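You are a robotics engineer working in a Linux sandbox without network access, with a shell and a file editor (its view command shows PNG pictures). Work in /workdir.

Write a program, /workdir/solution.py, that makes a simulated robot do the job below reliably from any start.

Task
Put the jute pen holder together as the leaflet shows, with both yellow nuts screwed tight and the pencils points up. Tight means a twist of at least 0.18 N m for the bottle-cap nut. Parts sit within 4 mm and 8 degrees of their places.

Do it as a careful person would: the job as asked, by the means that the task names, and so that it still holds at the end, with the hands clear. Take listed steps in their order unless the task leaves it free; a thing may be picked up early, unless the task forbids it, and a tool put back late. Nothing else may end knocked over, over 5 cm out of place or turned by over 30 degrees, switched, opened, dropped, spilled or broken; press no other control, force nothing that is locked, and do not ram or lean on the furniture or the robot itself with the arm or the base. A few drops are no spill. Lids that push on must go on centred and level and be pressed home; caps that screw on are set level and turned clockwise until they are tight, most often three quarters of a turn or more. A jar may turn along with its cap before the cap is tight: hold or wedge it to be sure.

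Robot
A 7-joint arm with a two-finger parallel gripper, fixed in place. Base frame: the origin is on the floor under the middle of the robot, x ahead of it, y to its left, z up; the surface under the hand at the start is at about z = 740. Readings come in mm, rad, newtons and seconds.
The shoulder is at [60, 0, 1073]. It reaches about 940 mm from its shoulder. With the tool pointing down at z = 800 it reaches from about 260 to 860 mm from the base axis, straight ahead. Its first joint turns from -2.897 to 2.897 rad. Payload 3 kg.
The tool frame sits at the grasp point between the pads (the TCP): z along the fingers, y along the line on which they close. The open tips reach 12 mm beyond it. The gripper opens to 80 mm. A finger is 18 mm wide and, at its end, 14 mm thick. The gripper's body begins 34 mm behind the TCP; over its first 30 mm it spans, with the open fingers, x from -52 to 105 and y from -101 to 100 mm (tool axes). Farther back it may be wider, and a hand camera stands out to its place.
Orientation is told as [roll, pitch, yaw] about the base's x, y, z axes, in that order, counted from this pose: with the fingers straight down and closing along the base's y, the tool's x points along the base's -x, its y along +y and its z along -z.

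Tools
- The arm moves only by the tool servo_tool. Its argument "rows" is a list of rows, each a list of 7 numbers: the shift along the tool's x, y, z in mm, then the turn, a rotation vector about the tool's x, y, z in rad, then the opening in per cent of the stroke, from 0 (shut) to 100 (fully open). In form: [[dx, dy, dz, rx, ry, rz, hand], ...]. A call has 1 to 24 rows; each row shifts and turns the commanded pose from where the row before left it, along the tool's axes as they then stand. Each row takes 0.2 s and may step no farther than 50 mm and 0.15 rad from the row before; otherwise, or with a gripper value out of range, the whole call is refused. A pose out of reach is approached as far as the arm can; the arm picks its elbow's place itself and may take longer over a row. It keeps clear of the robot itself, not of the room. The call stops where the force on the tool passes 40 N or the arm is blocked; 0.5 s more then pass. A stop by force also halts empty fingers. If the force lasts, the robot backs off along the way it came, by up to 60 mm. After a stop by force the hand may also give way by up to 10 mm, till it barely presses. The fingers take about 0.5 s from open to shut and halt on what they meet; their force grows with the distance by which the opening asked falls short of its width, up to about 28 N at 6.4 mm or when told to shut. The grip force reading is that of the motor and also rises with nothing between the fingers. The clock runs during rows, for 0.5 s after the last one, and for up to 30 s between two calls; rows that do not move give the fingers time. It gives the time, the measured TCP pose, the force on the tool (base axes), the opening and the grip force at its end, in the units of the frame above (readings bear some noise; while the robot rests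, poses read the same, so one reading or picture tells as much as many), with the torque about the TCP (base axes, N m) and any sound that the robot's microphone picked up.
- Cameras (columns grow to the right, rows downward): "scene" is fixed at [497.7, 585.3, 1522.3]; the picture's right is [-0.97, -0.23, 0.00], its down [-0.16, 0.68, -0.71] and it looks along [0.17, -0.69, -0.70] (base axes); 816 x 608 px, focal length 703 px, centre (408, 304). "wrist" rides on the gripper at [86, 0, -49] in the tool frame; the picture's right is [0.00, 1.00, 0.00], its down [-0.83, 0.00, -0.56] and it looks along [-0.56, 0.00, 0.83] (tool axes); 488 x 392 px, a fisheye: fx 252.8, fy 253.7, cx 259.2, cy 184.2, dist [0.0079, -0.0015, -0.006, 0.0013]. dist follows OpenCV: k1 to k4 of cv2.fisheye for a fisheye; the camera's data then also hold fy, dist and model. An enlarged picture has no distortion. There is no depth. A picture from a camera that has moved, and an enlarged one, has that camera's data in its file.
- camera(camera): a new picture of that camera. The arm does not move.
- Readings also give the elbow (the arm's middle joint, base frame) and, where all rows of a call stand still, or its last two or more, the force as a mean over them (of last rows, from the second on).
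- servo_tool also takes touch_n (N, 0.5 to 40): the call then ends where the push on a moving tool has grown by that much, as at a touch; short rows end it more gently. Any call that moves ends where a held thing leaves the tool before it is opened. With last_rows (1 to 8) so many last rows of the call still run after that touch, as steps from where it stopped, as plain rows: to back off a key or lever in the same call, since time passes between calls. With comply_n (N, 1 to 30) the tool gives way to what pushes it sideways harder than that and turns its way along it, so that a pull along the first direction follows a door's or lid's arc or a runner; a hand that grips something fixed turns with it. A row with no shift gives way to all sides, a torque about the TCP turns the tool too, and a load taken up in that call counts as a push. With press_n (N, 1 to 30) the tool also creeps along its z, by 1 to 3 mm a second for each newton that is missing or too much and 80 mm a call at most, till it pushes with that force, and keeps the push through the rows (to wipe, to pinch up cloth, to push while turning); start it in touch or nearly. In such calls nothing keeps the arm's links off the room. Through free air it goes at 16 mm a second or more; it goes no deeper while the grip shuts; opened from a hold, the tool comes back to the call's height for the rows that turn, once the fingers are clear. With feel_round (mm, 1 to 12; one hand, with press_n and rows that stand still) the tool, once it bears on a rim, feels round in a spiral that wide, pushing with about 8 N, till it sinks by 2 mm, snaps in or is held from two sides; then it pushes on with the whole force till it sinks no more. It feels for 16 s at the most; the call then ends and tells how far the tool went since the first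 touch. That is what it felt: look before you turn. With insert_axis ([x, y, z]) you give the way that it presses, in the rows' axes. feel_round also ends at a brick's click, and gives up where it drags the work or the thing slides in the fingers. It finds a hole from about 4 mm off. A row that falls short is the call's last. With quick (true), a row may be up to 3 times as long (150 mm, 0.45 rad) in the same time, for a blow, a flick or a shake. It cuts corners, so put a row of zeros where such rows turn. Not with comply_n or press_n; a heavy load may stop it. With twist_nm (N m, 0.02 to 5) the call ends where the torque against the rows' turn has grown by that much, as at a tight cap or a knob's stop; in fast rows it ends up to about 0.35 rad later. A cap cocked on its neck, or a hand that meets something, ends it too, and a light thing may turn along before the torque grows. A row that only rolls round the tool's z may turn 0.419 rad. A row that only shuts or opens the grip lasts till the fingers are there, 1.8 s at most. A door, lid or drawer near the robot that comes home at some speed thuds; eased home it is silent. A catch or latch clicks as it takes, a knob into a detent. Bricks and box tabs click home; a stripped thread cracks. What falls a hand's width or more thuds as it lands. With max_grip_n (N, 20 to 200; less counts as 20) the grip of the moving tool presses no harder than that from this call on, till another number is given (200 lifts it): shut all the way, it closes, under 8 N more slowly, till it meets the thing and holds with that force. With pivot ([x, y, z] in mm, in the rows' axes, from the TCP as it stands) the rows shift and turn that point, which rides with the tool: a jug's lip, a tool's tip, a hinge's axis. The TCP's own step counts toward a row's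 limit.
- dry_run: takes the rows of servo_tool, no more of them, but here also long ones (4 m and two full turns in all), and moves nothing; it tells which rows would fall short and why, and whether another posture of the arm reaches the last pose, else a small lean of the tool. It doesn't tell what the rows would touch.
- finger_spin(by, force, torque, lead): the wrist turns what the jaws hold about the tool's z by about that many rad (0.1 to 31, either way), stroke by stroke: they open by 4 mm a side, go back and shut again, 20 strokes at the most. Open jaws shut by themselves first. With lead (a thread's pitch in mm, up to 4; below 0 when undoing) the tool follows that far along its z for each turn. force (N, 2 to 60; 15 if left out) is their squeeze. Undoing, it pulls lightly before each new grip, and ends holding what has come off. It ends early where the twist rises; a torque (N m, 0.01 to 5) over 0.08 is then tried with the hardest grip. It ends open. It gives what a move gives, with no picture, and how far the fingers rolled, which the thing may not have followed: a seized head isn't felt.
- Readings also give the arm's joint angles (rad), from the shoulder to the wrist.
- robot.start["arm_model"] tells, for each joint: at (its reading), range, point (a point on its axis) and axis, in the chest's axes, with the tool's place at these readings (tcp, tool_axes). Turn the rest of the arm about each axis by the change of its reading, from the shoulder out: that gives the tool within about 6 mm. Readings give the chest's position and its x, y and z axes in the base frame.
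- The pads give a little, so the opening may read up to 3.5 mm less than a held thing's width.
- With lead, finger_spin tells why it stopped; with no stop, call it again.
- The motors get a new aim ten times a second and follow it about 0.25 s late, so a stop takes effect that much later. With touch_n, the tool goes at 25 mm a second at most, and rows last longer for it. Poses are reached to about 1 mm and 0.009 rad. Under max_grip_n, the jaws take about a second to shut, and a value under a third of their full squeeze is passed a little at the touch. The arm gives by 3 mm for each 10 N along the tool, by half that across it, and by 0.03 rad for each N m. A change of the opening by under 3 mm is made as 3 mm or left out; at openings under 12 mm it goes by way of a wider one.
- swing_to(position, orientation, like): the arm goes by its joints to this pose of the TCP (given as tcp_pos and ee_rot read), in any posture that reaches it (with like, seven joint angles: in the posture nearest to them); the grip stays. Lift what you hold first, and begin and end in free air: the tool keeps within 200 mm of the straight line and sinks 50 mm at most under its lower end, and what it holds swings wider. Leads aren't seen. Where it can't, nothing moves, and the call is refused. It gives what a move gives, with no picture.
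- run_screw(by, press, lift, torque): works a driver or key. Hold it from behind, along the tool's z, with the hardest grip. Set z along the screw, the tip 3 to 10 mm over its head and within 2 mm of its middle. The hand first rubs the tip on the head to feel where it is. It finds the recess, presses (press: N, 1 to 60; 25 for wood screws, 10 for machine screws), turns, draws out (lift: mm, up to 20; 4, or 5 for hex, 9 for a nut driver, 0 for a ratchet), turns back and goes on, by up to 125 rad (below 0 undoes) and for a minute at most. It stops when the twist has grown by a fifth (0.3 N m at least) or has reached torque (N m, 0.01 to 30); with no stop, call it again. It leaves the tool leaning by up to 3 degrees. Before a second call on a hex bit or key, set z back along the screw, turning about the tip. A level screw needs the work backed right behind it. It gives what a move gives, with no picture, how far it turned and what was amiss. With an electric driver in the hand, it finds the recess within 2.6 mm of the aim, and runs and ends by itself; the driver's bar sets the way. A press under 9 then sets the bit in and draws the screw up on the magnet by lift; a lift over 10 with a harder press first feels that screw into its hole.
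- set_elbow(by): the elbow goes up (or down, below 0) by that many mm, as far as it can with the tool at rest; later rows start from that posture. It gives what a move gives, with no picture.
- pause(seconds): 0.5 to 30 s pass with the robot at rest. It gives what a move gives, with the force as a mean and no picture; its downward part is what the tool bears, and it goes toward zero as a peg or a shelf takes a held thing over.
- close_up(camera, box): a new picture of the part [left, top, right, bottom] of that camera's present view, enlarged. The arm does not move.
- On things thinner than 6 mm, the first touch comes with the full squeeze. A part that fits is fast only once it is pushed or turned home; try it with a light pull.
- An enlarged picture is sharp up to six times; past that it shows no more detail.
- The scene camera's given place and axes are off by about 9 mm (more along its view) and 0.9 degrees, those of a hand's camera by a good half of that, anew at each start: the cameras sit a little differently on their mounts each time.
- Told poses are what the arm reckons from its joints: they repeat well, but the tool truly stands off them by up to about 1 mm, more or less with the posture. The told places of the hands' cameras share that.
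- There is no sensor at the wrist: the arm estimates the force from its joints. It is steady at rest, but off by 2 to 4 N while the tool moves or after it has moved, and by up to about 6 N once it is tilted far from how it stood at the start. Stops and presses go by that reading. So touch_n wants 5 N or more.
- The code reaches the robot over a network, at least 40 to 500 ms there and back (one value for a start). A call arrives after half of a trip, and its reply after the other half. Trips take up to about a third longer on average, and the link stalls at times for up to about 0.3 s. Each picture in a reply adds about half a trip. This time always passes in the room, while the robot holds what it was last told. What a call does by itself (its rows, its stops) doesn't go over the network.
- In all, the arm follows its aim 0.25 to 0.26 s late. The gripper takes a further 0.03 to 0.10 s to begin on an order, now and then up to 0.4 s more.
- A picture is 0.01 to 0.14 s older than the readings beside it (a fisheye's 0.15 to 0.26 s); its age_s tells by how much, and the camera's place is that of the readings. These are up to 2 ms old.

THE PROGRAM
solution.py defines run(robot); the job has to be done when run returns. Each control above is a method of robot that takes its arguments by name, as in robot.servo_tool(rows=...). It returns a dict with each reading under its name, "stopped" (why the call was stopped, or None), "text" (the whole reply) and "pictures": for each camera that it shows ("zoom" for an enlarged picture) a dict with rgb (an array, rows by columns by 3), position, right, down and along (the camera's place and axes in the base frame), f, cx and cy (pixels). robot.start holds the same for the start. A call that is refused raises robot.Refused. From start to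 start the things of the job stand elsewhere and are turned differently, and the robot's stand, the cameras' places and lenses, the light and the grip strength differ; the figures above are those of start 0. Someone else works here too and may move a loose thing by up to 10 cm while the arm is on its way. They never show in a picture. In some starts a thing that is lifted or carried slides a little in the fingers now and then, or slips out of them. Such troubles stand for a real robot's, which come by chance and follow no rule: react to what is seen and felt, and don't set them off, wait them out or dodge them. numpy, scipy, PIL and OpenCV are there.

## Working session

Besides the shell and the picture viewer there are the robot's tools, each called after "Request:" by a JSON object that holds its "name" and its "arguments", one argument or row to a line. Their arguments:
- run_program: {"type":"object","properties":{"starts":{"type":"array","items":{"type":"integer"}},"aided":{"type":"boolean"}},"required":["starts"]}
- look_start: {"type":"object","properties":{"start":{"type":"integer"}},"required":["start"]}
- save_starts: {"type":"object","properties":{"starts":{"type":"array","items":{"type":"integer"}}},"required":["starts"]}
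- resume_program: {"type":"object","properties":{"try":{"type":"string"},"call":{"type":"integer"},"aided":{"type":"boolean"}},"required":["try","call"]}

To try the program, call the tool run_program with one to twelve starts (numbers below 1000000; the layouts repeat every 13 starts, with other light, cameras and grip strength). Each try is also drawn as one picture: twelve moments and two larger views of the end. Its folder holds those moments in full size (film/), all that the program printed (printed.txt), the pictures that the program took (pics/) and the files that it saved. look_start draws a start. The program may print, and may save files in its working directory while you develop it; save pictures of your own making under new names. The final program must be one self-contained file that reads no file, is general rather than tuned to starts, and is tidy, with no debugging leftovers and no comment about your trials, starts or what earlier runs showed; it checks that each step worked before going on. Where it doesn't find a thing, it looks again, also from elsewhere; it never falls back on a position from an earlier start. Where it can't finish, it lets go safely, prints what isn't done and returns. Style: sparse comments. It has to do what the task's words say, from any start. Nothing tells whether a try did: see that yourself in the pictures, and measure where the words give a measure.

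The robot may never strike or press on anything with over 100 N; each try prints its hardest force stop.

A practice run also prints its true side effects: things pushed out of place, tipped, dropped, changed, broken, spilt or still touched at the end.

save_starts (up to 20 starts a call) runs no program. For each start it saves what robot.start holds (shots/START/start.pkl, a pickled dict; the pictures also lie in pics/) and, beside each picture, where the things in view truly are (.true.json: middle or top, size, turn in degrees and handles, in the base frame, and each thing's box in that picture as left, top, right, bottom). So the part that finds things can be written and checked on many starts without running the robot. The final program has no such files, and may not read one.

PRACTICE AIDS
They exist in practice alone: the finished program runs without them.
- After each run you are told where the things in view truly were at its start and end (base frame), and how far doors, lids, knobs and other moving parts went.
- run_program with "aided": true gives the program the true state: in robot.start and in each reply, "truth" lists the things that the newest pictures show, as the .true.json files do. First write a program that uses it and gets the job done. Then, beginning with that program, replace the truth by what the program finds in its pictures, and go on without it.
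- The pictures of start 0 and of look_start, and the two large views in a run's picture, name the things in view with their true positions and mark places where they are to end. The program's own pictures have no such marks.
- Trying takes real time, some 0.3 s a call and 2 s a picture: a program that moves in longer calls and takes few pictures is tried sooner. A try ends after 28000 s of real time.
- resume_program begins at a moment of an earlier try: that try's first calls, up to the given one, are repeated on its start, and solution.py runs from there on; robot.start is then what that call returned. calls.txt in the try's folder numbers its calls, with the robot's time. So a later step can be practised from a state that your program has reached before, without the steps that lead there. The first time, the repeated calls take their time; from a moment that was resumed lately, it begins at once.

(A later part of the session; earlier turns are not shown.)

```bash
cd /workdir && cat src/f_arm.py src/g_chart.py src/g_world.py
```

```text
# ---------------------------------------------------------------- arm and cameras

class Arm:
    def __init__(self, robot):
        self.robot, self.reading = robot, robot.start
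        self.kin = Kinematics(robot.start)
        self.aim = self.pose
        self.opening = 80.0

    @property
    def pose(self):
        return reading_pose(self.reading)

    @property
    def joints(self):
        return np.array(self.reading["joint angles"])

    @property
    def width(self):
        return self.reading["grip_width"]

    @property
    def gripping(self):
        return self.reading["grasp_force"] > 2 and self.width > 1.2

    def rows(self, poses, step, turn):
        rows, last = [], self.aim
        for pose in poses:
            spin = rotvec(last.R.T @ pose.R)
            n = int(np.ceil(max(np.linalg.norm(pose.p - last.p) / step, np.linalg.norm(spin) / turn, 1e-9)))
            for i in range(n):
                shift = (pose.p - last.p) / n @ last.R @ rot(spin * i / n)
                rows.append([*map(float, shift), *map(float, spin / n), self.opening / 0.8])
            last = pose
        return rows

    def send(self, rows, **guard):
        for i in range(0, len(rows), 24):
            self.reading = self.robot.servo_tool(rows=rows[i:i + 24], **guard)
            if self.reading["stopped"]:
                return False
        return True

    def still(self, count):
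        return [[0, 0, 0, 0, 0, 0, self.opening / 0.8]] * count

    def holds(self):
        """A soft thing gives in the grip, so a slack grip is read a second time."""
        if not self.gripping:
            self.grip(self.opening)
        return self.gripping

    def false_alarm(self):
        return "left the tool" in (self.reading["stopped"] or "") and self.holds()

    def move(self, *poses, step=40, turn=0.14, rest=2, free=True, **guard):
        """Straight through the poses. A free move ends in the air, where the reading shows the aim."""
        for _ in range(4):
            done = self.send(self.rows(poses, step, turn) + self.still(rest), **guard)
            self.aim = self.pose if free or not done else poses[-1]
            if not self.false_alarm():
                break
            poses = poses[np.argmin([np.linalg.norm(pose.p - self.aim.p) for pose in poses]):]
        return done

    def feel(self, pose, step, push, rest=1):
        """Towards a pose till the push has grown by so much."""
        return self.move(pose, step=step, rest=rest, free=False, touch_n=push)

    def grip(self, opening, **limit):
        self.opening = float(np.clip(opening, 0, 80))
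        for _ in range(3):
            if self.send(self.still(2), **limit):
                break
            self.aim = self.pose

    def swing(self, pose, joints):
        angles = Rotation.from_matrix(pose.R @ DOWN).as_euler("xyz")
        for _ in range(4):
            try:
                self.reading = self.robot.swing_to(position=pose.p.tolist(), orientation=angles.tolist(),
                                                   like=[float(q) for q in joints])
            except self.robot.Refused:
                return False
            self.aim = self.pose
            if not self.false_alarm():
                break
        self.send(self.still(1))
        self.aim = self.pose
        return True


class Eyes:
    """Takes pictures and corrects them for the wrist camera's mounting and colour cast."""

    def __init__(self, arm):
        self.arm, self.robot = arm, arm.robot
        self.lens = View(self.robot.start["pictures"]["wrist"])
        self.mount, self.pictures = arm.pose.inv() * self.lens.told, 1
        self.correction = np.zeros(6)
        self.gains = 1 / LAMPLIGHT

    def camera(self, tool):
        return (tool * self.mount).nudged(self.correction)

    def correct(self, view):
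        view.camera = view.told.nudged(self.correction)
        if view.dist is not None:
            view.clear = view.uncovered([view.hand])
        return view

    def wrist(self, picture):
        view = View(picture)
        view.rgb *= self.gains
        self.pictures += 1
        off = (self.arm.pose * self.mount).inv() * view.told
        self.mount = self.mount.nudged(np.r_[off.p, rotvec(off.R)] / self.pictures)
        view.tool, view.width = view.told * self.mount.inv(), self.arm.width
        view.hand = Thing("hand", PALM + fingers(view.width), view.tool)
        return self.correct(view)

    def wide(self):
        return self.wrist(self.robot.camera(camera="wrist")["pictures"]["wrist"])

    def zoom(self, points, margin):
        """A close-up of these points and of margin (mm) round them."""
        camera = self.camera(self.arm.pose)
        around = np.vstack([camera.R.T[:2], -camera.R.T[:2]]) * margin
        uv = self.lens.project((np.reshape(points, (-1, 1, 3)) + around).reshape(-1, 3), camera)
        size = self.lens.rgb.shape[1::-1]
        low, high = np.clip(uv.min(0), 0, size), np.clip(uv.max(0), 0, size)
        if (high - low).min() < 12:
            return self.wide()
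        reply = self.robot.close_up(camera="wrist", box=[float(v) for v in (*low, *high)])
        return self.wrist(reply["pictures"]["zoom"])

    def looking_at(self, point, axes, distance):
        """The tool's pose that shows the point from that far, clear of the fingers."""
        camera = self.camera(Pose(R=axes))
        return Pose(point - distance * camera.R @ rot(EX * 8 * DEG) @ EZ - camera.p, axes)


# ---------------------------------------------------------------- searching the table

CELL = 2.5
MARKS = ("teal", "green", "red", "yellow", "orange", "blue", "brass", "block", "marble", "copper",
         "hole", "beech", "thread", "insert")
# paints that stand out by their brightness, and the size in pixels of the surroundings they are compared with
SHADES = {"hole": 5, "beech": 14, "insert": 14, "twine": 25}
DETAILS = {"", "hole", "cedar", "rim", "insert"}


def mark(view, paint):
    like = likeness(view.rgb, paint) if paint in PAINTS else 1
    if paint in SHADES:
        light = np.log(view.rgb.sum(-1) + 20)
        light -= cv2.GaussianBlur(light, (0, 0), SHADES[paint] * (4 if view.dist is None else 1))
        like = like * (soft((-0.25 - light) / 0.1) if paint in DARK else soft((light - 0.1) / 0.08))
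    return like.astype(np.float32)


def stencil(thing):
    """For each of a thing's paints: its height and where it shows from above."""
    reach = max(np.abs(thing.pose(s.edges(EZ, 10)[0])[:, :2]).max() for s in thing.solids) * 1.15 + 14
    axis = np.arange(-int(reach / CELL), int(reach / CELL) + 1) * CELL
    x, y = np.meshgrid(axis, axis)
    eye = EZ * 2e4
    rays = unit(np.column_stack([x.ravel(), y.ravel(), 0 * x.ravel()]) - eye)
    paints = cast([thing], eye, rays)[1]
    filled = [Solid(s.round, s.pose, s.half, "") for s in thing.solids]
    heights = eye[2] + rays[:, 2] * cast([Thing("", filled, thing.pose)], eye, rays)[0]
    marks = [paint for paint in MARKS if (paints == paint).sum() > 3] or ["twine"]
    return [(paint, round(np.median(heights[paints == paint])), (paints == paint).reshape(x.shape)) for paint in marks]


class Chart:
    """Wide views laid on level planes, to look for things by their paints."""

    def __init__(self, views, table, centre, reach):
        self.views, self.table = views, table
        axis = np.arange(-reach, reach, CELL)
        self.x, self.y = np.meshgrid(centre[0] + axis, centre[1] + axis)
        self.masks = [view.clear.astype(np.float32) for view in views]
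        self.places = {}

    def explain(self, thing):
        """Leaves out the pixels that show this thing."""
        for view, mask in zip(self.views, self.masks):
            mask *= view.uncovered([thing], 0)

    def samples(self, paint, height):
        if height not in self.places:
            points = np.stack([self.x, self.y, np.full(self.x.shape, self.table + height)], -1)
            self.places[height] = [view.project(points).astype(np.float32) for view in self.views]
        for view, mask, uv in zip(self.views, self.masks, self.places[height]):
            yield view.sample(uv, mark(view, paint)), view.sample(uv, mask) * view.inside(uv)

    def layer(self, paint, height):
        likes, seen = map(np.array, zip(*self.samples(paint, height)))
        count = seen.sum(0)
        return (likes * seen).sum(0) / (count + 0.3), count / (count + 0.3)

    def find(self, thing, yaws, count):
        """The likeliest poses, with scores, of a thing that rests on the table as given."""
        layers = [(*self.layer(paint, height), mask) for paint, height, mask in stencil(thing)]
        best, turn = np.full(self.x.shape, -1.0), np.zeros(self.x.shape)
        for yaw in yaws:
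            score = 0
            for like, seen, mask in layers:
                spin = cv2.getRotationMatrix2D((len(mask) // 2,) * 2, -yaw / DEG, 1)
                inner = cv2.warpAffine(mask.astype(np.float32), spin, mask.shape)
                away = ndimage.distance_transform_edt(inner < 0.5) * CELL
                outer = ((away > 4) & (away < 11)).astype(np.float32)
                shown = np.maximum(cv2.filter2D(seen, -1, inner / inner.sum()), 0.6)
                score = score + cv2.filter2D(like, -1, inner / inner.sum() - outer / outer.sum()) / shown
            better = score > best
            best[better], turn[better] = score[better], yaw
        found = []
        for _ in range(count):
            at = np.unravel_index(best.argmax(), best.shape)
            found.append((best[at] / len(layers), flat(self.x[at], self.y[at], self.table, turn[at]) * thing.pose))
            best[np.hypot(self.x - self.x[at], self.y - self.y[at]) < 26] = -1
        return found


class Silhouette:
    """Where a view shows a part's paints that the known things do not account for."""

    ALIKE = {"red": "copper", "orange": "copper", "copper": "red", "yellow": "brass", "thread": "marble"}

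    def __init__(self, view, thing, others):
        paints = {shape.paint for solid in thing.solids for shape in (solid, *solid.holes)} - DETAILS
        depth, known = view.render([view.hand, *others])
        doubtful = np.isin(known, ["paper", *paints, *(self.ALIKE.get(paint, paint) for paint in paints)])
        self.depth, doubtful = (cv2.resize(image.astype(np.float32), view.rgb.shape[1::-1])
                                for image in (np.minimum(depth, 1e3), ndimage.binary_dilation(doubtful)))
        like = np.max([mark(view, paint) for paint in paints], 0) * (1 - 0.65 * doubtful)
        self.view, self.like = view, 0.85 * like + 0.15 * cv2.GaussianBlur(like, (0, 0), view.f[0] / 60)

    def score(self, points):
        uv = self.view.project(points)
        hidden = self.view.sample(uv, self.depth) < np.linalg.norm(points - self.view.camera.p, axis=-1) - 3
        return np.where(hidden | ~self.view.inside(uv), 0.3, self.view.sample(uv, self.like))


def tumble(thing, views, others, centre, reach, count):
    """The likeliest poses, with scores, of a part that may lean any way above a place on the table."""
    rng = np.random.default_rng(len(views))
    silhouettes = [Silhouette(view, thing, others) for view in views]
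    points = rng.permutation(np.vstack([s.cloud for s in thing.solids if s.paint not in DETAILS]))[:70]
    pivot, (spreads, axes) = points.mean(0), np.linalg.eigh(np.cov(points.T))
    sights = unit(centre - np.array([view.camera.p for view in views]))

    def score(places):
        return np.mean([s.score(places) for s in silhouettes], 0) * (places[..., 2] > centre[2] - 2)

    def rate(turns, places):
        """Of two poses within the silhouettes, the one that fills more of them is the better."""
        breadth = np.linalg.norm(sights @ turns @ axes * np.sqrt(spreads[0] / spreads), axis=2).mean(1)
        return score((points - pivot) @ turns.transpose(0, 2, 1) + places[:, None]).mean(1) * (0.75 + 0.3 * breadth)

    seeds = centre + rng.uniform((-reach, -reach, 0), (reach, reach, 160), (600, 600, 3))
    seeds = seeds.reshape(-1, 3)[np.argsort(-score(seeds).ravel())[:500]]
    turns = Rotation.from_quat(rng.normal(size=(6000, 4))).as_matrix()
    places = rng.choice(seeds, len(turns)) - np.einsum("nij,nj->ni", turns, rng.choice(points - pivot, len(turns)))
    scores = rate(turns, places)
    for size in np.geomspace(700, 150, 70):
        keep = np.argsort(-scores)[:int(size)]
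        turns, places, scores = turns[keep], places[keep], scores[keep]
        steps = rng.normal(size=(len(keep), 6)) * rng.uniform(0, size / 700, (len(keep), 1))
        tried = Rotation.from_rotvec(0.3 * steps[:, :3]).as_matrix() @ turns, places + 9 * steps[:, 3:]
        rated = rate(*tried)
        better = rated > scores
        turns[better], places[better], scores[better] = tried[0][better], tried[1][better], rated[better]
    found = []
    for _ in range(count):
        i = scores.argmax()
        found.append((scores[i], Pose(places[i] - turns[i] @ pivot, turns[i])))
        scores[(np.linalg.norm(places - places[i], axis=1) < 15) & (np.abs(turns[:, :, 2] @ turns[i, :, 2]) > 0.96)] = 0
    return found


# ---------------------------------------------------------------- what stands where

class Skyline:
    """How high things stand at and near each place."""

    def __init__(self, points, table, walls):
        self.walls = walls
        heights = np.full((400, 400), float(table))
        np.maximum.at(heights, self.cells(points), points[:, 2])
        self.heights = ndimage.maximum_filter(heights, 7)

    @staticmethod
    def cells(points):
        return tuple(np.clip(points[:, :2] // 6 + 200, 0, 399).astype(int).T)

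    def headroom(self, points):
        return (points[:, 2] - self.heights[self.cells(points)]).min()

    def room(self, points):
        return min([self.headroom(points)] + [wall.distance(points).min() - 8 for wall in self.walls])


class World:
    def __init__(self, table):
        self.table = table
        self.base, self.middle = None, np.array([450.0, 0.0, table])
        self.loose, self.fitted, self.fixed, self.walls = [], [], [], []
        self.clutter = self.bare = np.zeros((0, 2))
        self.mishaps = []

    def things(self, *without):
        everything = [self.base, *self.fitted, *self.loose, *self.fixed]
        return [thing for thing in everything if thing and thing not in without]

    def mounted(self, kind):
        return next((thing for thing in (self.base, *self.fitted) if thing.kind == kind), None)

    def around(self, point, *without):
        return [thing for thing in self.things(*without) if thing.distance(point) < 130]

    def move_base(self, pose):
        shift = pose * self.base.pose.inv()
        for thing in (self.base, *self.fitted):
            thing.pose = shift * thing.pose

    def unclutter(self, *things):
        """What has been recognised is no longer clutter."""
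        places = np.column_stack([self.clutter, np.full(len(self.clutter), self.table)])
        self.clutter = self.clutter[np.min([thing.distance(places) for thing in things], 0) > 16]

    def obstacles(self, point, *without, reach=300):
        """Points of what surely stands near a point, and of how low and how high unknown things may stand."""
        layers = [np.column_stack([self.clutter, np.full(len(self.clutter), self.table + h)]) for h in (24, 53)]
        things = [thing for thing in self.things(*without) + self.walls if thing not in without]
        known = np.vstack([np.zeros((0, 3)), *(thing.points() for thing in things)])
        return [p[np.linalg.norm(p[:, :2] - point[:2], axis=1) < reach] for p in (known, *layers)]

    def skyline(self, *without):
        points = np.vstack(self.obstacles(np.zeros(3), *self.walls, *without, reach=np.inf))
        return Skyline(points, self.table, self.walls)

    def arm_room(self, limbs):
        """How far the arm keeps from whatever stands tall."""
        tall = [thing for thing in self.things() if thing.kind.endswith(("leaflet", "can", "pencil"))
                and thing.pose.lean < 1]
        return min([100] + [thing.distance(limbs).min() - ARM_RADIUS for thing in self.walls + tall])

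    def ill_luck(self, tool):
        """How often the hand has been blocked on its way to about this pose."""
        return sum(np.linalg.norm((tool.p - other.p)[:2]) < 25 and angle_between(tool, other) < 0.25
                   for other in self.mishaps)

    def hidden(self, eye, points, *without):
        """The share of these points that other things hide."""
        away = np.reshape(points, (-1, 3)) - eye
        return np.mean(cast(self.things(*without), eye, unit(away))[0] < np.linalg.norm(away, axis=1) - 3)

    def free_spot(self, thing, shoulder):
        """A bare place on the table that is easy to reach and has room for the thing."""
        near, needed = thing.pose.p, 160 if thing.kind == "yoke" else 105
        taken = np.vstack(self.obstacles(near, thing, reach=np.inf))[:, :2]
        places = np.column_stack([self.bare, np.full(len(self.bare), self.table)])
        room = np.min([cKDTree(taken).query(self.bare)[0], *(wall.distance(places) - 110 for wall in self.walls)], 0)
        radius = np.linalg.norm(self.bare - shoulder[:2], axis=1)
        cost = np.linalg.norm(self.bare - near[:2], axis=1) + 5 * np.maximum(np.abs(radius - 550) - 120, 0)
        return places[(cost + 0.5 * np.maximum(needed - room, 0) ** 2).argmin()]
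```

```bash
cd /workdir && cat src/j_scout.py
```

```text
# ---------------------------------------------------------------- finding things

LYING = rot(EY * 90 * DEG)
KIT = {"yoke": 1, "base": 1, "tall can": 1, "short can": 1, "orange divider": 1, "blue divider": 1,
       "blue pencil": 1, "red pencil": 1, "yellow pencil": 1, "red bangle": 2, "green bangle": 2, "nut": 2, "reel": 2}
RACK_MATES = ("blue divider", "red pencil", "yellow pencil")
# places to look down on, in the frame of the yoke on its cradle
OVERVIEWS = ((20, -300), (-220, -300), (-220, -40), (30, -60), (290, 0), (270, -280))


def rests(kind):
    """How a part may lie over the table's origin, with the turns to try: as laid out, then as fallen."""
    half, full, one = np.arange(0, 180, 6) * DEG, np.arange(0, 360, 8) * DEG, [0.0]
    if kind.endswith("pencil"):
        return [(Pose((-PENCIL / 2, 0, z), LYING), np.arange(0, 180, 4) * DEG) for z in (18, 3.5)]
    if kind.endswith("divider"):
        return [(Pose(EZ * 4), half[::2]), (Pose((0, DIVIDER / 2, 2), rot(EX * 90 * DEG)), full)]
    if kind.endswith("can"):
        return [(Pose(), one), (Pose((-(TALL if kind == "tall can" else SHORT) / 2, 0, 25), LYING), full)]
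    return {"yoke": [(Pose(EZ * 16), half), (Pose(), half)], "base": [(Pose(), full)],
            "reel": [(Pose(), one), (Pose((-REEL / 2, 0, 13.5), LYING), half[::2])],
            "nut": [(Pose(), one), (Pose((-NUT / 2, 0, 15), LYING), half[::2]), (Pose(EZ * NUT, DOWN), one)]
            }.get(kind, [(Pose(), one)])


def middle(thing):
    points = np.vstack([solid.cloud for solid in thing.solids if solid.paint])
    return thing.pose((points.min(0) + points.max(0)) / 2)


def look_alike_turns(kind):
    """Turns of a part that hardly change its silhouette."""
    if kind.endswith("divider"):
        return [EY * angle for angle in ROUND[::9]]
    return [EX * angle for angle in TWOFOLD[:1 + kind.endswith(("pencil", "can", "nut"))]]


def turned_over(thing):
    centre = Pose(middle(thing), thing.pose.R)
    return thing.at(centre * Pose(R=rot(EY * np.pi)) * centre.inv() * thing.pose)


def right_way_up(thing):
    return turned_over(thing) if thing.pose.R[2, 2] < 0 and len(look_alike_turns(thing.kind)) == 1 else thing


def telltale(thing, views):
    """Speaks for a pose where a pencil's cone is lighter than its surroundings, or a nut's top alone is yellow."""
    scores = []
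    for view in views:
        sight = unit(middle(thing) - view.camera.p)
        if thing.kind.endswith("pencil"):
            cone = thing.pose([(0, 0, z) for z in (118.5, 120.5, 122.5, 124.5)])
            side = unit(np.cross(thing.pose.R[:, 2], sight))
            left, centre, right = (view.sample(view.project(cone + side * k)[None]).mean() + 10 for k in (-7, 0, 7))
            scores.append(np.clip(np.log(2 * centre / (left + right)), -0.15, 0.15))
        elif thing.kind == "nut" and abs(sight @ thing.pose.R[:, 2]) > 0.2:
            top = sight @ thing.pose.R[:, 2] < 0
            face = thing.pose([(8 * np.cos(angle), 8 * np.sin(angle), NUT * top) for angle in ROUND])
            yellow = likeness(view.sample(view.project(face)[None]), "yellow").mean()
            scores.append(0.3 * (yellow if top else 1 - yellow) - 0.3)
    return np.mean(scores or 0)


def match(thing, views, frame, sigma, others, trials=None, reaches=(2.5, 1.2, 0.8), step=1.5):
    """The thing shifted and turned about a frame to fit the views, and how much of its outline fits."""
    relative = frame.inv() * thing.pose
    sights = [Sight(view, thing, lambda x, view=view: (view.camera, frame.nudged(x) * relative),
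                    [view.hand, *others], step) for view in views]
    x, share = fit(sights, sigma, trials, reaches)
    return thing.at(frame.nudged(x) * relative), share


class Scout:
    """Finds the parts and keeps the world up to date."""

    def __init__(self, arm, eyes, mover, world):
        self.arm, self.eyes, self.mover, self.world = arm, eyes, mover, world
        self.frame = self.confirmed = None
        self.sure = 0.58    # the share of an outline that has to fit
        self.searches = 0   # how often the missing part has been looked for

    def settle(self, thing, views, reach, *without, height=0.7, extra=()):
        """Fits a resting thing within reach (mm) of where it is thought to be."""
        centre = middle(thing)
        turns = thing.pose.lean > 0.3 or thing.kind in ("base", "yoke") or thing.kind.endswith("divider")
        turn = reach / np.linalg.norm(thing.points() - centre, axis=1).max() * 0.7 if turns else 1e-4
        trials = grid(6, i0=(reach, reach / 8), i1=(reach, reach / 8), i5=(turn * turns, turn / 5))
        fine = views[0].dist is None
        return match(thing, views, Pose(centre), (reach, reach, height, 1e-3, 1e-3, turn),
                     [*self.world.around(centre, thing, *without), *extra], trials,
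                     (2.5, 1.2, 0.8) if fine else (4, 3), 1.5 if fine and thing.kind != "base" else 3)

    def overview(self, spot):
        """A wide picture from well above the leaflet."""
        kin, world = self.arm.kin, self.world
        sky, outline = world.skyline(), self.mover.outline()
        for shift, tilt in itertools.product((0, 50, 100, 150), (-20, -8, 4, 16)):
            pose = self.eyes.looking_at(spot, tool_axes(kin.azimuth(spot), tilt * DEG), 400)
            pose = self.mover.inward(pose.up(max(0, world.table + 295 - pose.p[2])), None, shift)[0]
            joints = kin.posture(pose) if kin.slack(pose) > 15 and sky.room(pose(outline)) > 10 else None
            if joints is not None and world.arm_room(kin.limbs(joints)) > 10 and not world.ill_luck(pose):
                self.mover.travel(pose, joints, 80)
                return [self.eyes.wide()]
        return []

    def first_sight(self):
        """Roughly where the yoke is, from the first pictures or else from a look round."""
        kin, table = self.arm.kin, self.world.table
        pictures = self.arm.robot.start["pictures"]
        scene = View(pictures["scene"])
        scene.clear = np.ones(scene.rgb.shape[:2], bool)
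        views = [scene, self.eyes.wrist(pictures["wrist"])]
        heading, yoke = kin.azimuth(self.arm.pose.p), part("yoke", Pose(EZ * 16))
        for turn in (0, 35, -35, 70, -70, 0):
            found = [Chart([v], table, kin.shoulder, 950).find(yoke, np.arange(18) * 10 * DEG, 1)[0] for v in views]
            score, pose = max(found, key=lambda pair: pair[0], default=(0, None))
            if score > 0.25:
                return pose
            views = self.overview(flat(*kin.shoulder[:2], table, heading + turn * DEG)(EX * 480))
        raise Setback("the kit is not to be seen")

    def set_frame(self, yoke):
        frame = flat(*yoke.p[:2], self.world.table, yoke.yaw)
        self.frame = frame.turned(np.pi, frame.p) if frame.inv()(self.arm.kin.shoulder)[1] > 0 else frame
        self.world.middle = self.frame((0, -230, 0))

    def calibrate_on_fingers(self, views):
        eyes = self.eyes
        eyes.correction, _ = fit([self.finger_sight(view) for view in views], [5, 5, 5, 0.003, 0.003, 0.003],
                                 grid(6, i0=(9, 0.75), i1=(9, 0.75), i2=(9, 1.5)), (1.5, 0.8))

    @staticmethod
    def finger_sight(view):
        return Sight(view, Thing("fingers", fingers(view.width, True), view.tool),
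                     lambda x: (view.told.nudged(x[:6]), view.tool), step=1.0)

    def finger_views(self, opening):
        self.arm.grip(opening)
        return [self.eyes.zoom(self.arm.pose((0, side * (opening / 2 + 7), 2)), 17) for side in SIDES]

    def calibrate_on_base(self, finger_views):
        """The camera's mounting and the table's height, from the base as seen from all sides."""
        world, base, views = self.world, self.world.base, []
        for turn, tilt in ((0, -20), (0, 18), (70, 0), (-70, 0), (160, 0)):
            self.mover.vantage(base.pose([(u, 0, 25) for u in (-100, 0, 100)]), 245, turn, tilt, base)
            views += [self.eyes.zoom(base.pose((u, 0, 25)), 80) for u in (-65, 65)]
        sights = [Sight(view, base, lambda x, view=view: (view.told.nudged(x[:6]), base.pose.nudged(x[6:])),
                        [view.hand, *world.around(base.pose.p, base)], 3) for view in views]
        sigma = [5, 5, 5, 0.012, 0.012, 0.012, 10, 10, 10, 1e-3, 1e-3, 0.05]
        x, _ = fit(sights, sigma, None, (8, 5, 2.5), np.r_[self.eyes.correction, np.zeros(6)])
        x, share = fit(sights + [self.finger_sight(view) for view in finger_views], sigma, None, (1.5, 1, 0.8), x)
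        if share < 0.5:
            raise Setback("the base does not look the same from all sides")
        self.eyes.correction = x[:6]
        world.table += x[8]

    def chart(self, views, centre, reach, *without):
        chart = Chart(views, self.world.table, centre, reach)
        for thing in self.world.things(*without):
            if thing.solids[0].paint:
                chart.explain(thing)
        return chart

    def known(self, thing):
        return any(other.kind == thing.kind and np.linalg.norm(middle(other) - middle(thing)) < 11
                   for other in self.world.loose + self.world.fitted)

    def merit(self, score, thing, share, near):
        """How likely a fit is to be the part. Look-alikes lie among the clutter at the bench's outskirts."""
        world, centre = self.world, middle(thing)
        if self.known(thing):
            return 0
        others = [] if thing.kind == "base" else world.around(centre, *world.fixed)
        overlap = -min([0] + [thing.distance(other.points()).min() + 3 for other in others])
        away = min(np.linalg.norm(centre - near), 300) + 4 * max(np.linalg.norm(centre - world.middle) - 400, 0)
        cluttered = (np.linalg.norm(world.clutter - centre[:2], axis=1) < 15).any()
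        return 0.7 * score + 1.4 * share - away / 1500 - 0.4 * cluttered - min(0.1 * overlap, 0.4)

    def candidates(self, chart, kind, ways, near, count):
        """Where things of a kind may rest on the table, with their merits, the likeliest first."""
        found = []
        for rest, yaws in ways:
            for score, pose in chart.find(part(kind, rest), yaws, count):
                if score > 0.15:
                    thing, share = self.settle(part(kind, pose), chart.views, 12, height=0.01)
                    found.append((self.merit(score, thing, share, near), thing))
        return sorted(found, key=lambda pair: -pair[0])

    def credit(self, thing, views):
        """A fit counts for less if the part hardly shows in the pictures, or if nothing holds it up."""
        world, points = self.world, thing.points()
        shown = np.mean([view.inside(view.project(points)).mean() * (1 - world.hidden(view.camera.p, points[::10]))
                         for view in views])
        gap = min([points[:, 2].min() - world.table] + [other.distance(points).min() for other in world.things()])
        return min(1, 2 * shown) * np.exp(-(max(gap, 0) / 18) ** 2)

    def leaning(self, kind, views, centre, reach):
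        """Scores, fits and shares of a part that may lie on other things or lean against them."""
        others, fine = self.world.things(), views[0].dist is None
        found = tumble(part(kind, Pose()), views, others, np.r_[centre[:2], self.world.table], reach, 3)
        for score, pose in found:
            thing = part(kind, pose)
            centre = middle(thing)
            attitudes = [pose.R @ rot(turn) for turn in look_alike_turns(kind)] if fine else [pose.R]
            if fine and pose is found[0][1] and kind in ("nut", "reel", "short can"):
                attitudes += [np.eye(3), *(rot(EZ * yaw) @ LYING for yaw in ROUND[::4])]
            for attitude in attitudes:
                guess = thing.at(Pose(centre, attitude @ pose.R.T) * pose.moved(-centre))
                seen, share = match(guess, views, Pose(centre), (5, 5, 5, 0.15, 0.15, 0.15), self.world.around(centre),
                                    None, (6, 4, 2.5, 1.2, 0.8) if fine else (5, 4, 3), 2)
                yield score, right_way_up(seen), share * self.credit(seen, views)

    def take_stock(self, views, kinds):
        """Fills the world with the likeliest things of these kinds."""
        world = self.world
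        world.base, world.loose, world.fixed, world.clutter = None, [], [], np.zeros((0, 2))
        chart = self.chart(views, self.frame((0, -120, 0)), 560)
        for kind in kinds:
            for _ in range(KIT[kind]):
                near = middle(world.loose[-1]) if kind in RACK_MATES and world.loose else world.middle
                found = self.candidates(chart, kind, rests(kind)[:1], near, 7 if kind == "reel" else 3)
                if found and found[0][0] > 0.5:
                    thing = found[0][1]
                    chart.explain(thing)
                    if kind == "base":
                        world.base = thing
                    else:
                        world.loose.append(thing)
                    if kind == "yoke":
                        self.set_frame(thing.pose)
                        world.fixed = [part("cradle", self.frame), self.find_leaflet(views)]
                        chart.explain(world.fixed[-1])
        if not world.base or not world.fixed:
            raise Setback("the base or the yoke is not to be seen")
        self.map_table(chart)

    def find_leaflet(self, views):
        trials = grid(6, i0=(24, 6), i1=(45, 3), i5=(0.24, 0.015))
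        fits = [match(part("leaflet", guess), views, guess, (80, 80, 0.01, 1e-3, 1e-3, 0.3), [], trials, (8, 4, 3), 5)
                for guess in (self.frame * Pose((u, 100, 0)) for u in range(-175, 176, 35))]
        return max(fits, key=lambda pair: pair[1])[0]

    def map_table(self, chart):
        """The wall at the table's far side, the bare wood, and whatever else lies there."""
        world, frame = self.world, self.frame
        wood, seen = chart.layer("wood", 0)
        places = np.stack([chart.x, chart.y, np.full(wood.shape, world.table)], -1)
        u, v, _ = np.moveaxis(frame.inv()(places), -1, 0)
        side = -np.sign(frame.inv()(self.arm.kin.shoulder)[0])

        def edge(outward, band):
            for reach in range(300, 560, 4):
                strip = band & (np.abs(outward - reach - 12) < 12) & (seen > 0.5)
                if strip.sum() > 50 and wood[strip].mean() < 0.15:
                    return reach
            return 560

        far, front = edge(side * u, np.abs(v + 170) < 170), edge(-v, np.abs(u) < 250)
        wall = box((side * (far + 20), side * (far + 60)), (-1000, 500), (0, 700))
        sill = box((side * (far - 50), side * (far + 20)), (-1000, -front), (270, 350))
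        world.walls = [Thing("wall", [wall, sill], frame)]
        top = (side * u < far - 10) & (-v < front - 10) & (v < 220) & (seen > 0.5)
        odd = ndimage.binary_opening(top & ((wood < 0.25) | (chart.layer("beech", 24)[0] > 0.4)), iterations=2)
        world.clutter = places[odd][::3, :2]
        world.unclutter(*world.things())
        world.bare = places[ndimage.binary_erosion(top, iterations=26) & (wood > 0.5)][::17, :2]

    def examine_racks(self):
        """A closer look at the pencils and the dividers, which also tells where their racks are."""
        world = self.world
        for name, rack, turn in (("pencil", "pencil rack", 0), ("divider", "divider rack", -35)):
            things = [thing for thing in world.loose if thing.kind.endswith(name)]
            if things:
                points = np.vstack([thing.points()[::40] for thing in things])
                self.mover.vantage(points, 230, turn, 0, *things)
                view = self.eyes.zoom(points, 25)
                for thing in things:
                    thing.pose = self.recognise(thing, [view], 12)[0].pose
                centre = np.median([thing.pose(EZ * 64.5 * (name == "pencil")) for thing in things], 0)
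                world.fixed.append(part(rack, flat(*centre[:2], world.table, self.frame.yaw)))
                world.unclutter(world.fixed[-1])

    def recognise(self, thing, views, reach):
        """Fits a loose thing in close-ups; a long one may lie either way round."""
        guesses = [thing, turned_over(thing)] if thing.kind == "nut" and telltale(thing, views) < -0.15 else [thing]
        if thing.pose.lean > 0.3 and thing.kind.endswith(("pencil", "can", "divider")):
            guesses = [way.at(way.pose.moved(thing.pose.R[:, 2] * shift))
                       for way in (thing, turned_over(thing)) for shift in (0, -14, 14)]
        seen, share = max((self.settle(guess, views, reach, thing) for guess in guesses),
                          key=lambda pair: pair[1] + telltale(pair[0], views))
        for angle in ROUND[::6] if share < 0.75 else ():
            guess = seen.at(thing.pose.moved(rot(EZ * angle) @ EX * 2 * reach))
            other, better = self.settle(guess, views, reach, thing)
            if better > share + 0.1:
                seen, share = other, better
        return seen, share

    def revisit(self, thing, sure):
        """The thing as a close-up shows it, or None. One just measured from two sides needs less proof."""
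        views, fresh = [self.eyes.zoom(thing.points()[::20], 22)], thing is self.confirmed
        seen, share = self.settle(thing, views, 4) if fresh else self.recognise(thing, views, 10)
        self.confirmed = None
        return seen if share > (0.35 if fresh else sure) else None

    def face(self, thing, turn):
        """Goes to look at the place where a thing may be."""
        self.world.loose.append(thing)
        try:
            self.mover.vantage(thing.points()[::20], 180, turn, 0, thing)
        finally:
            self.world.loose.pop()

    def identify(self, guesses, views):
        """The best fit near these guesses, level or leaning, and how much speaks for it."""
        level = [guess for guess in guesses if np.sin(2 * guess.pose.lean) < 0.02]
        fits = [self.recognise(guess, views, 14) for guess in level]
        if not any(share > 0.8 for _, share in fits):
            found = self.leaning(guesses[0].kind, views, middle(guesses[0]), 70)
            fits += [(thing, share - 0.06) for _, thing, share in found]
        return max(fits, key=lambda pair: pair[1] + telltale(pair[0], views))

    def confirm(self, guesses):
        """Looks at a place from two sides; takes the part into the world if it is there."""
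        world, seen, views = self.world, guesses[0], []
        for turn in (-50, 50):
            try:
                self.face(seen, turn + 60 * (self.searches - 1))
            except Setback:
                continue
            views.append(self.eyes.zoom(seen.points()[::20], 30))
        seen, share = self.identify(guesses, views) if views else (None, 0)
        if share < self.sure or self.known(seen):
            return False
        world.loose.append(seen)
        world.unclutter(seen)
        self.confirmed = seen
        return True

    def suspects(self, kind, views, spot, near):
        """Where a missing part may be, the likeliest first: on the table, on the slab, or anyhow."""
        base, raised = self.world.base, [(rest.up(SLAB), yaws) for rest, yaws in rests(kind)]
        ranked = self.candidates(self.chart(views, base.pose.p, 150, base), kind, raised, near, 3)
        ranked = [pair for pair in ranked if np.isfinite(cast([base], middle(pair[1]) + EZ * 99, -EZ[None])[0])]
        ranked += self.candidates(self.chart(views, spot, 330), kind, rests(kind), near, 5)
        ranked += [(self.merit(*fit, near) - 0.3, fit[1]) for fit in self.leaning(kind, views, spot, 200)]
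        return [thing for merit, thing in sorted(ranked, key=lambda pair: -pair[0]) if merit > 0.7 / self.searches]

    def search(self, kind, near):
        """Looks for a missing part from more and more places."""
        near = np.r_[near[:2], self.world.table]
        spots = sorted((self.frame((u, v, 0)) for u, v in OVERVIEWS), key=lambda spot: np.linalg.norm(spot - near))
        aside = rot(EZ * self.arm.kin.azimuth(near)) @ EY * 70
        self.searches += 1
        views, tried = self.overview(near - aside), []
        for spot in (near + aside, *spots):
            views += self.overview(spot)
            found = views and self.suspects(kind, views[-3:], spot, near)
            for _ in range(3):
                found = [thing for thing in found if all(np.linalg.norm(middle(thing) - p) > 20 for p in tried)]
                if found:
                    tried.append(middle(found[0]))
                    if self.confirm([thing for thing in found if np.linalg.norm(middle(thing) - tried[-1]) < 45]):
                        self.searches = 0
                        return
        raise Setback(f"the {kind} is not to be found")

    def find_base(self):
        world = self.world
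        views = self.overview(world.base.pose.p)
        chart = self.chart(views, world.base.pose.p, 280, world.base, *world.fitted)
        found = views and self.candidates(chart, "base", rests("base"), world.base.pose.p, 2)
        if not found:
            raise Setback("the base is not to be found")
        world.move_base(found[0][1].pose)
        points = world.base.points()[::100]
        self.mover.vantage(points, 245, 0, 0, world.base, *world.fitted)
        self.locate_base(self.eyes.zoom(points, 20), 14)

    def locate_base(self, view, reach, *extra):
        """Refines the base's place; tells whether it was seen."""
        seen, share = self.settle(self.world.base, [view], reach, extra=extra)
        if share > 0.35:
            self.world.move_base(flat(*seen.pose.p[:2], self.world.table, seen.pose.yaw))
        return share > 0.35

    def survey(self):
        world, eyes = self.world, self.eyes
        self.set_frame(self.first_sight())
        views = [view for u, v in OVERVIEWS for view in self.overview(self.frame((u, v, 0)))]
        gains = white_balance(views, self.frame(grid(3, i0=(350, 7), i1=(250, 7)) - EY * 200))
        eyes.gains = eyes.gains * gains
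        for view in views:
            view.rgb *= gains
        finger_views = self.finger_views(80) + self.finger_views(30)
        self.calibrate_on_fingers(finger_views)
        self.take_stock([eyes.correct(view) for view in views], list(KIT)[:4])
        self.calibrate_on_base(finger_views)
        self.take_stock([eyes.correct(view) for view in views], KIT)
        self.examine_racks()
```

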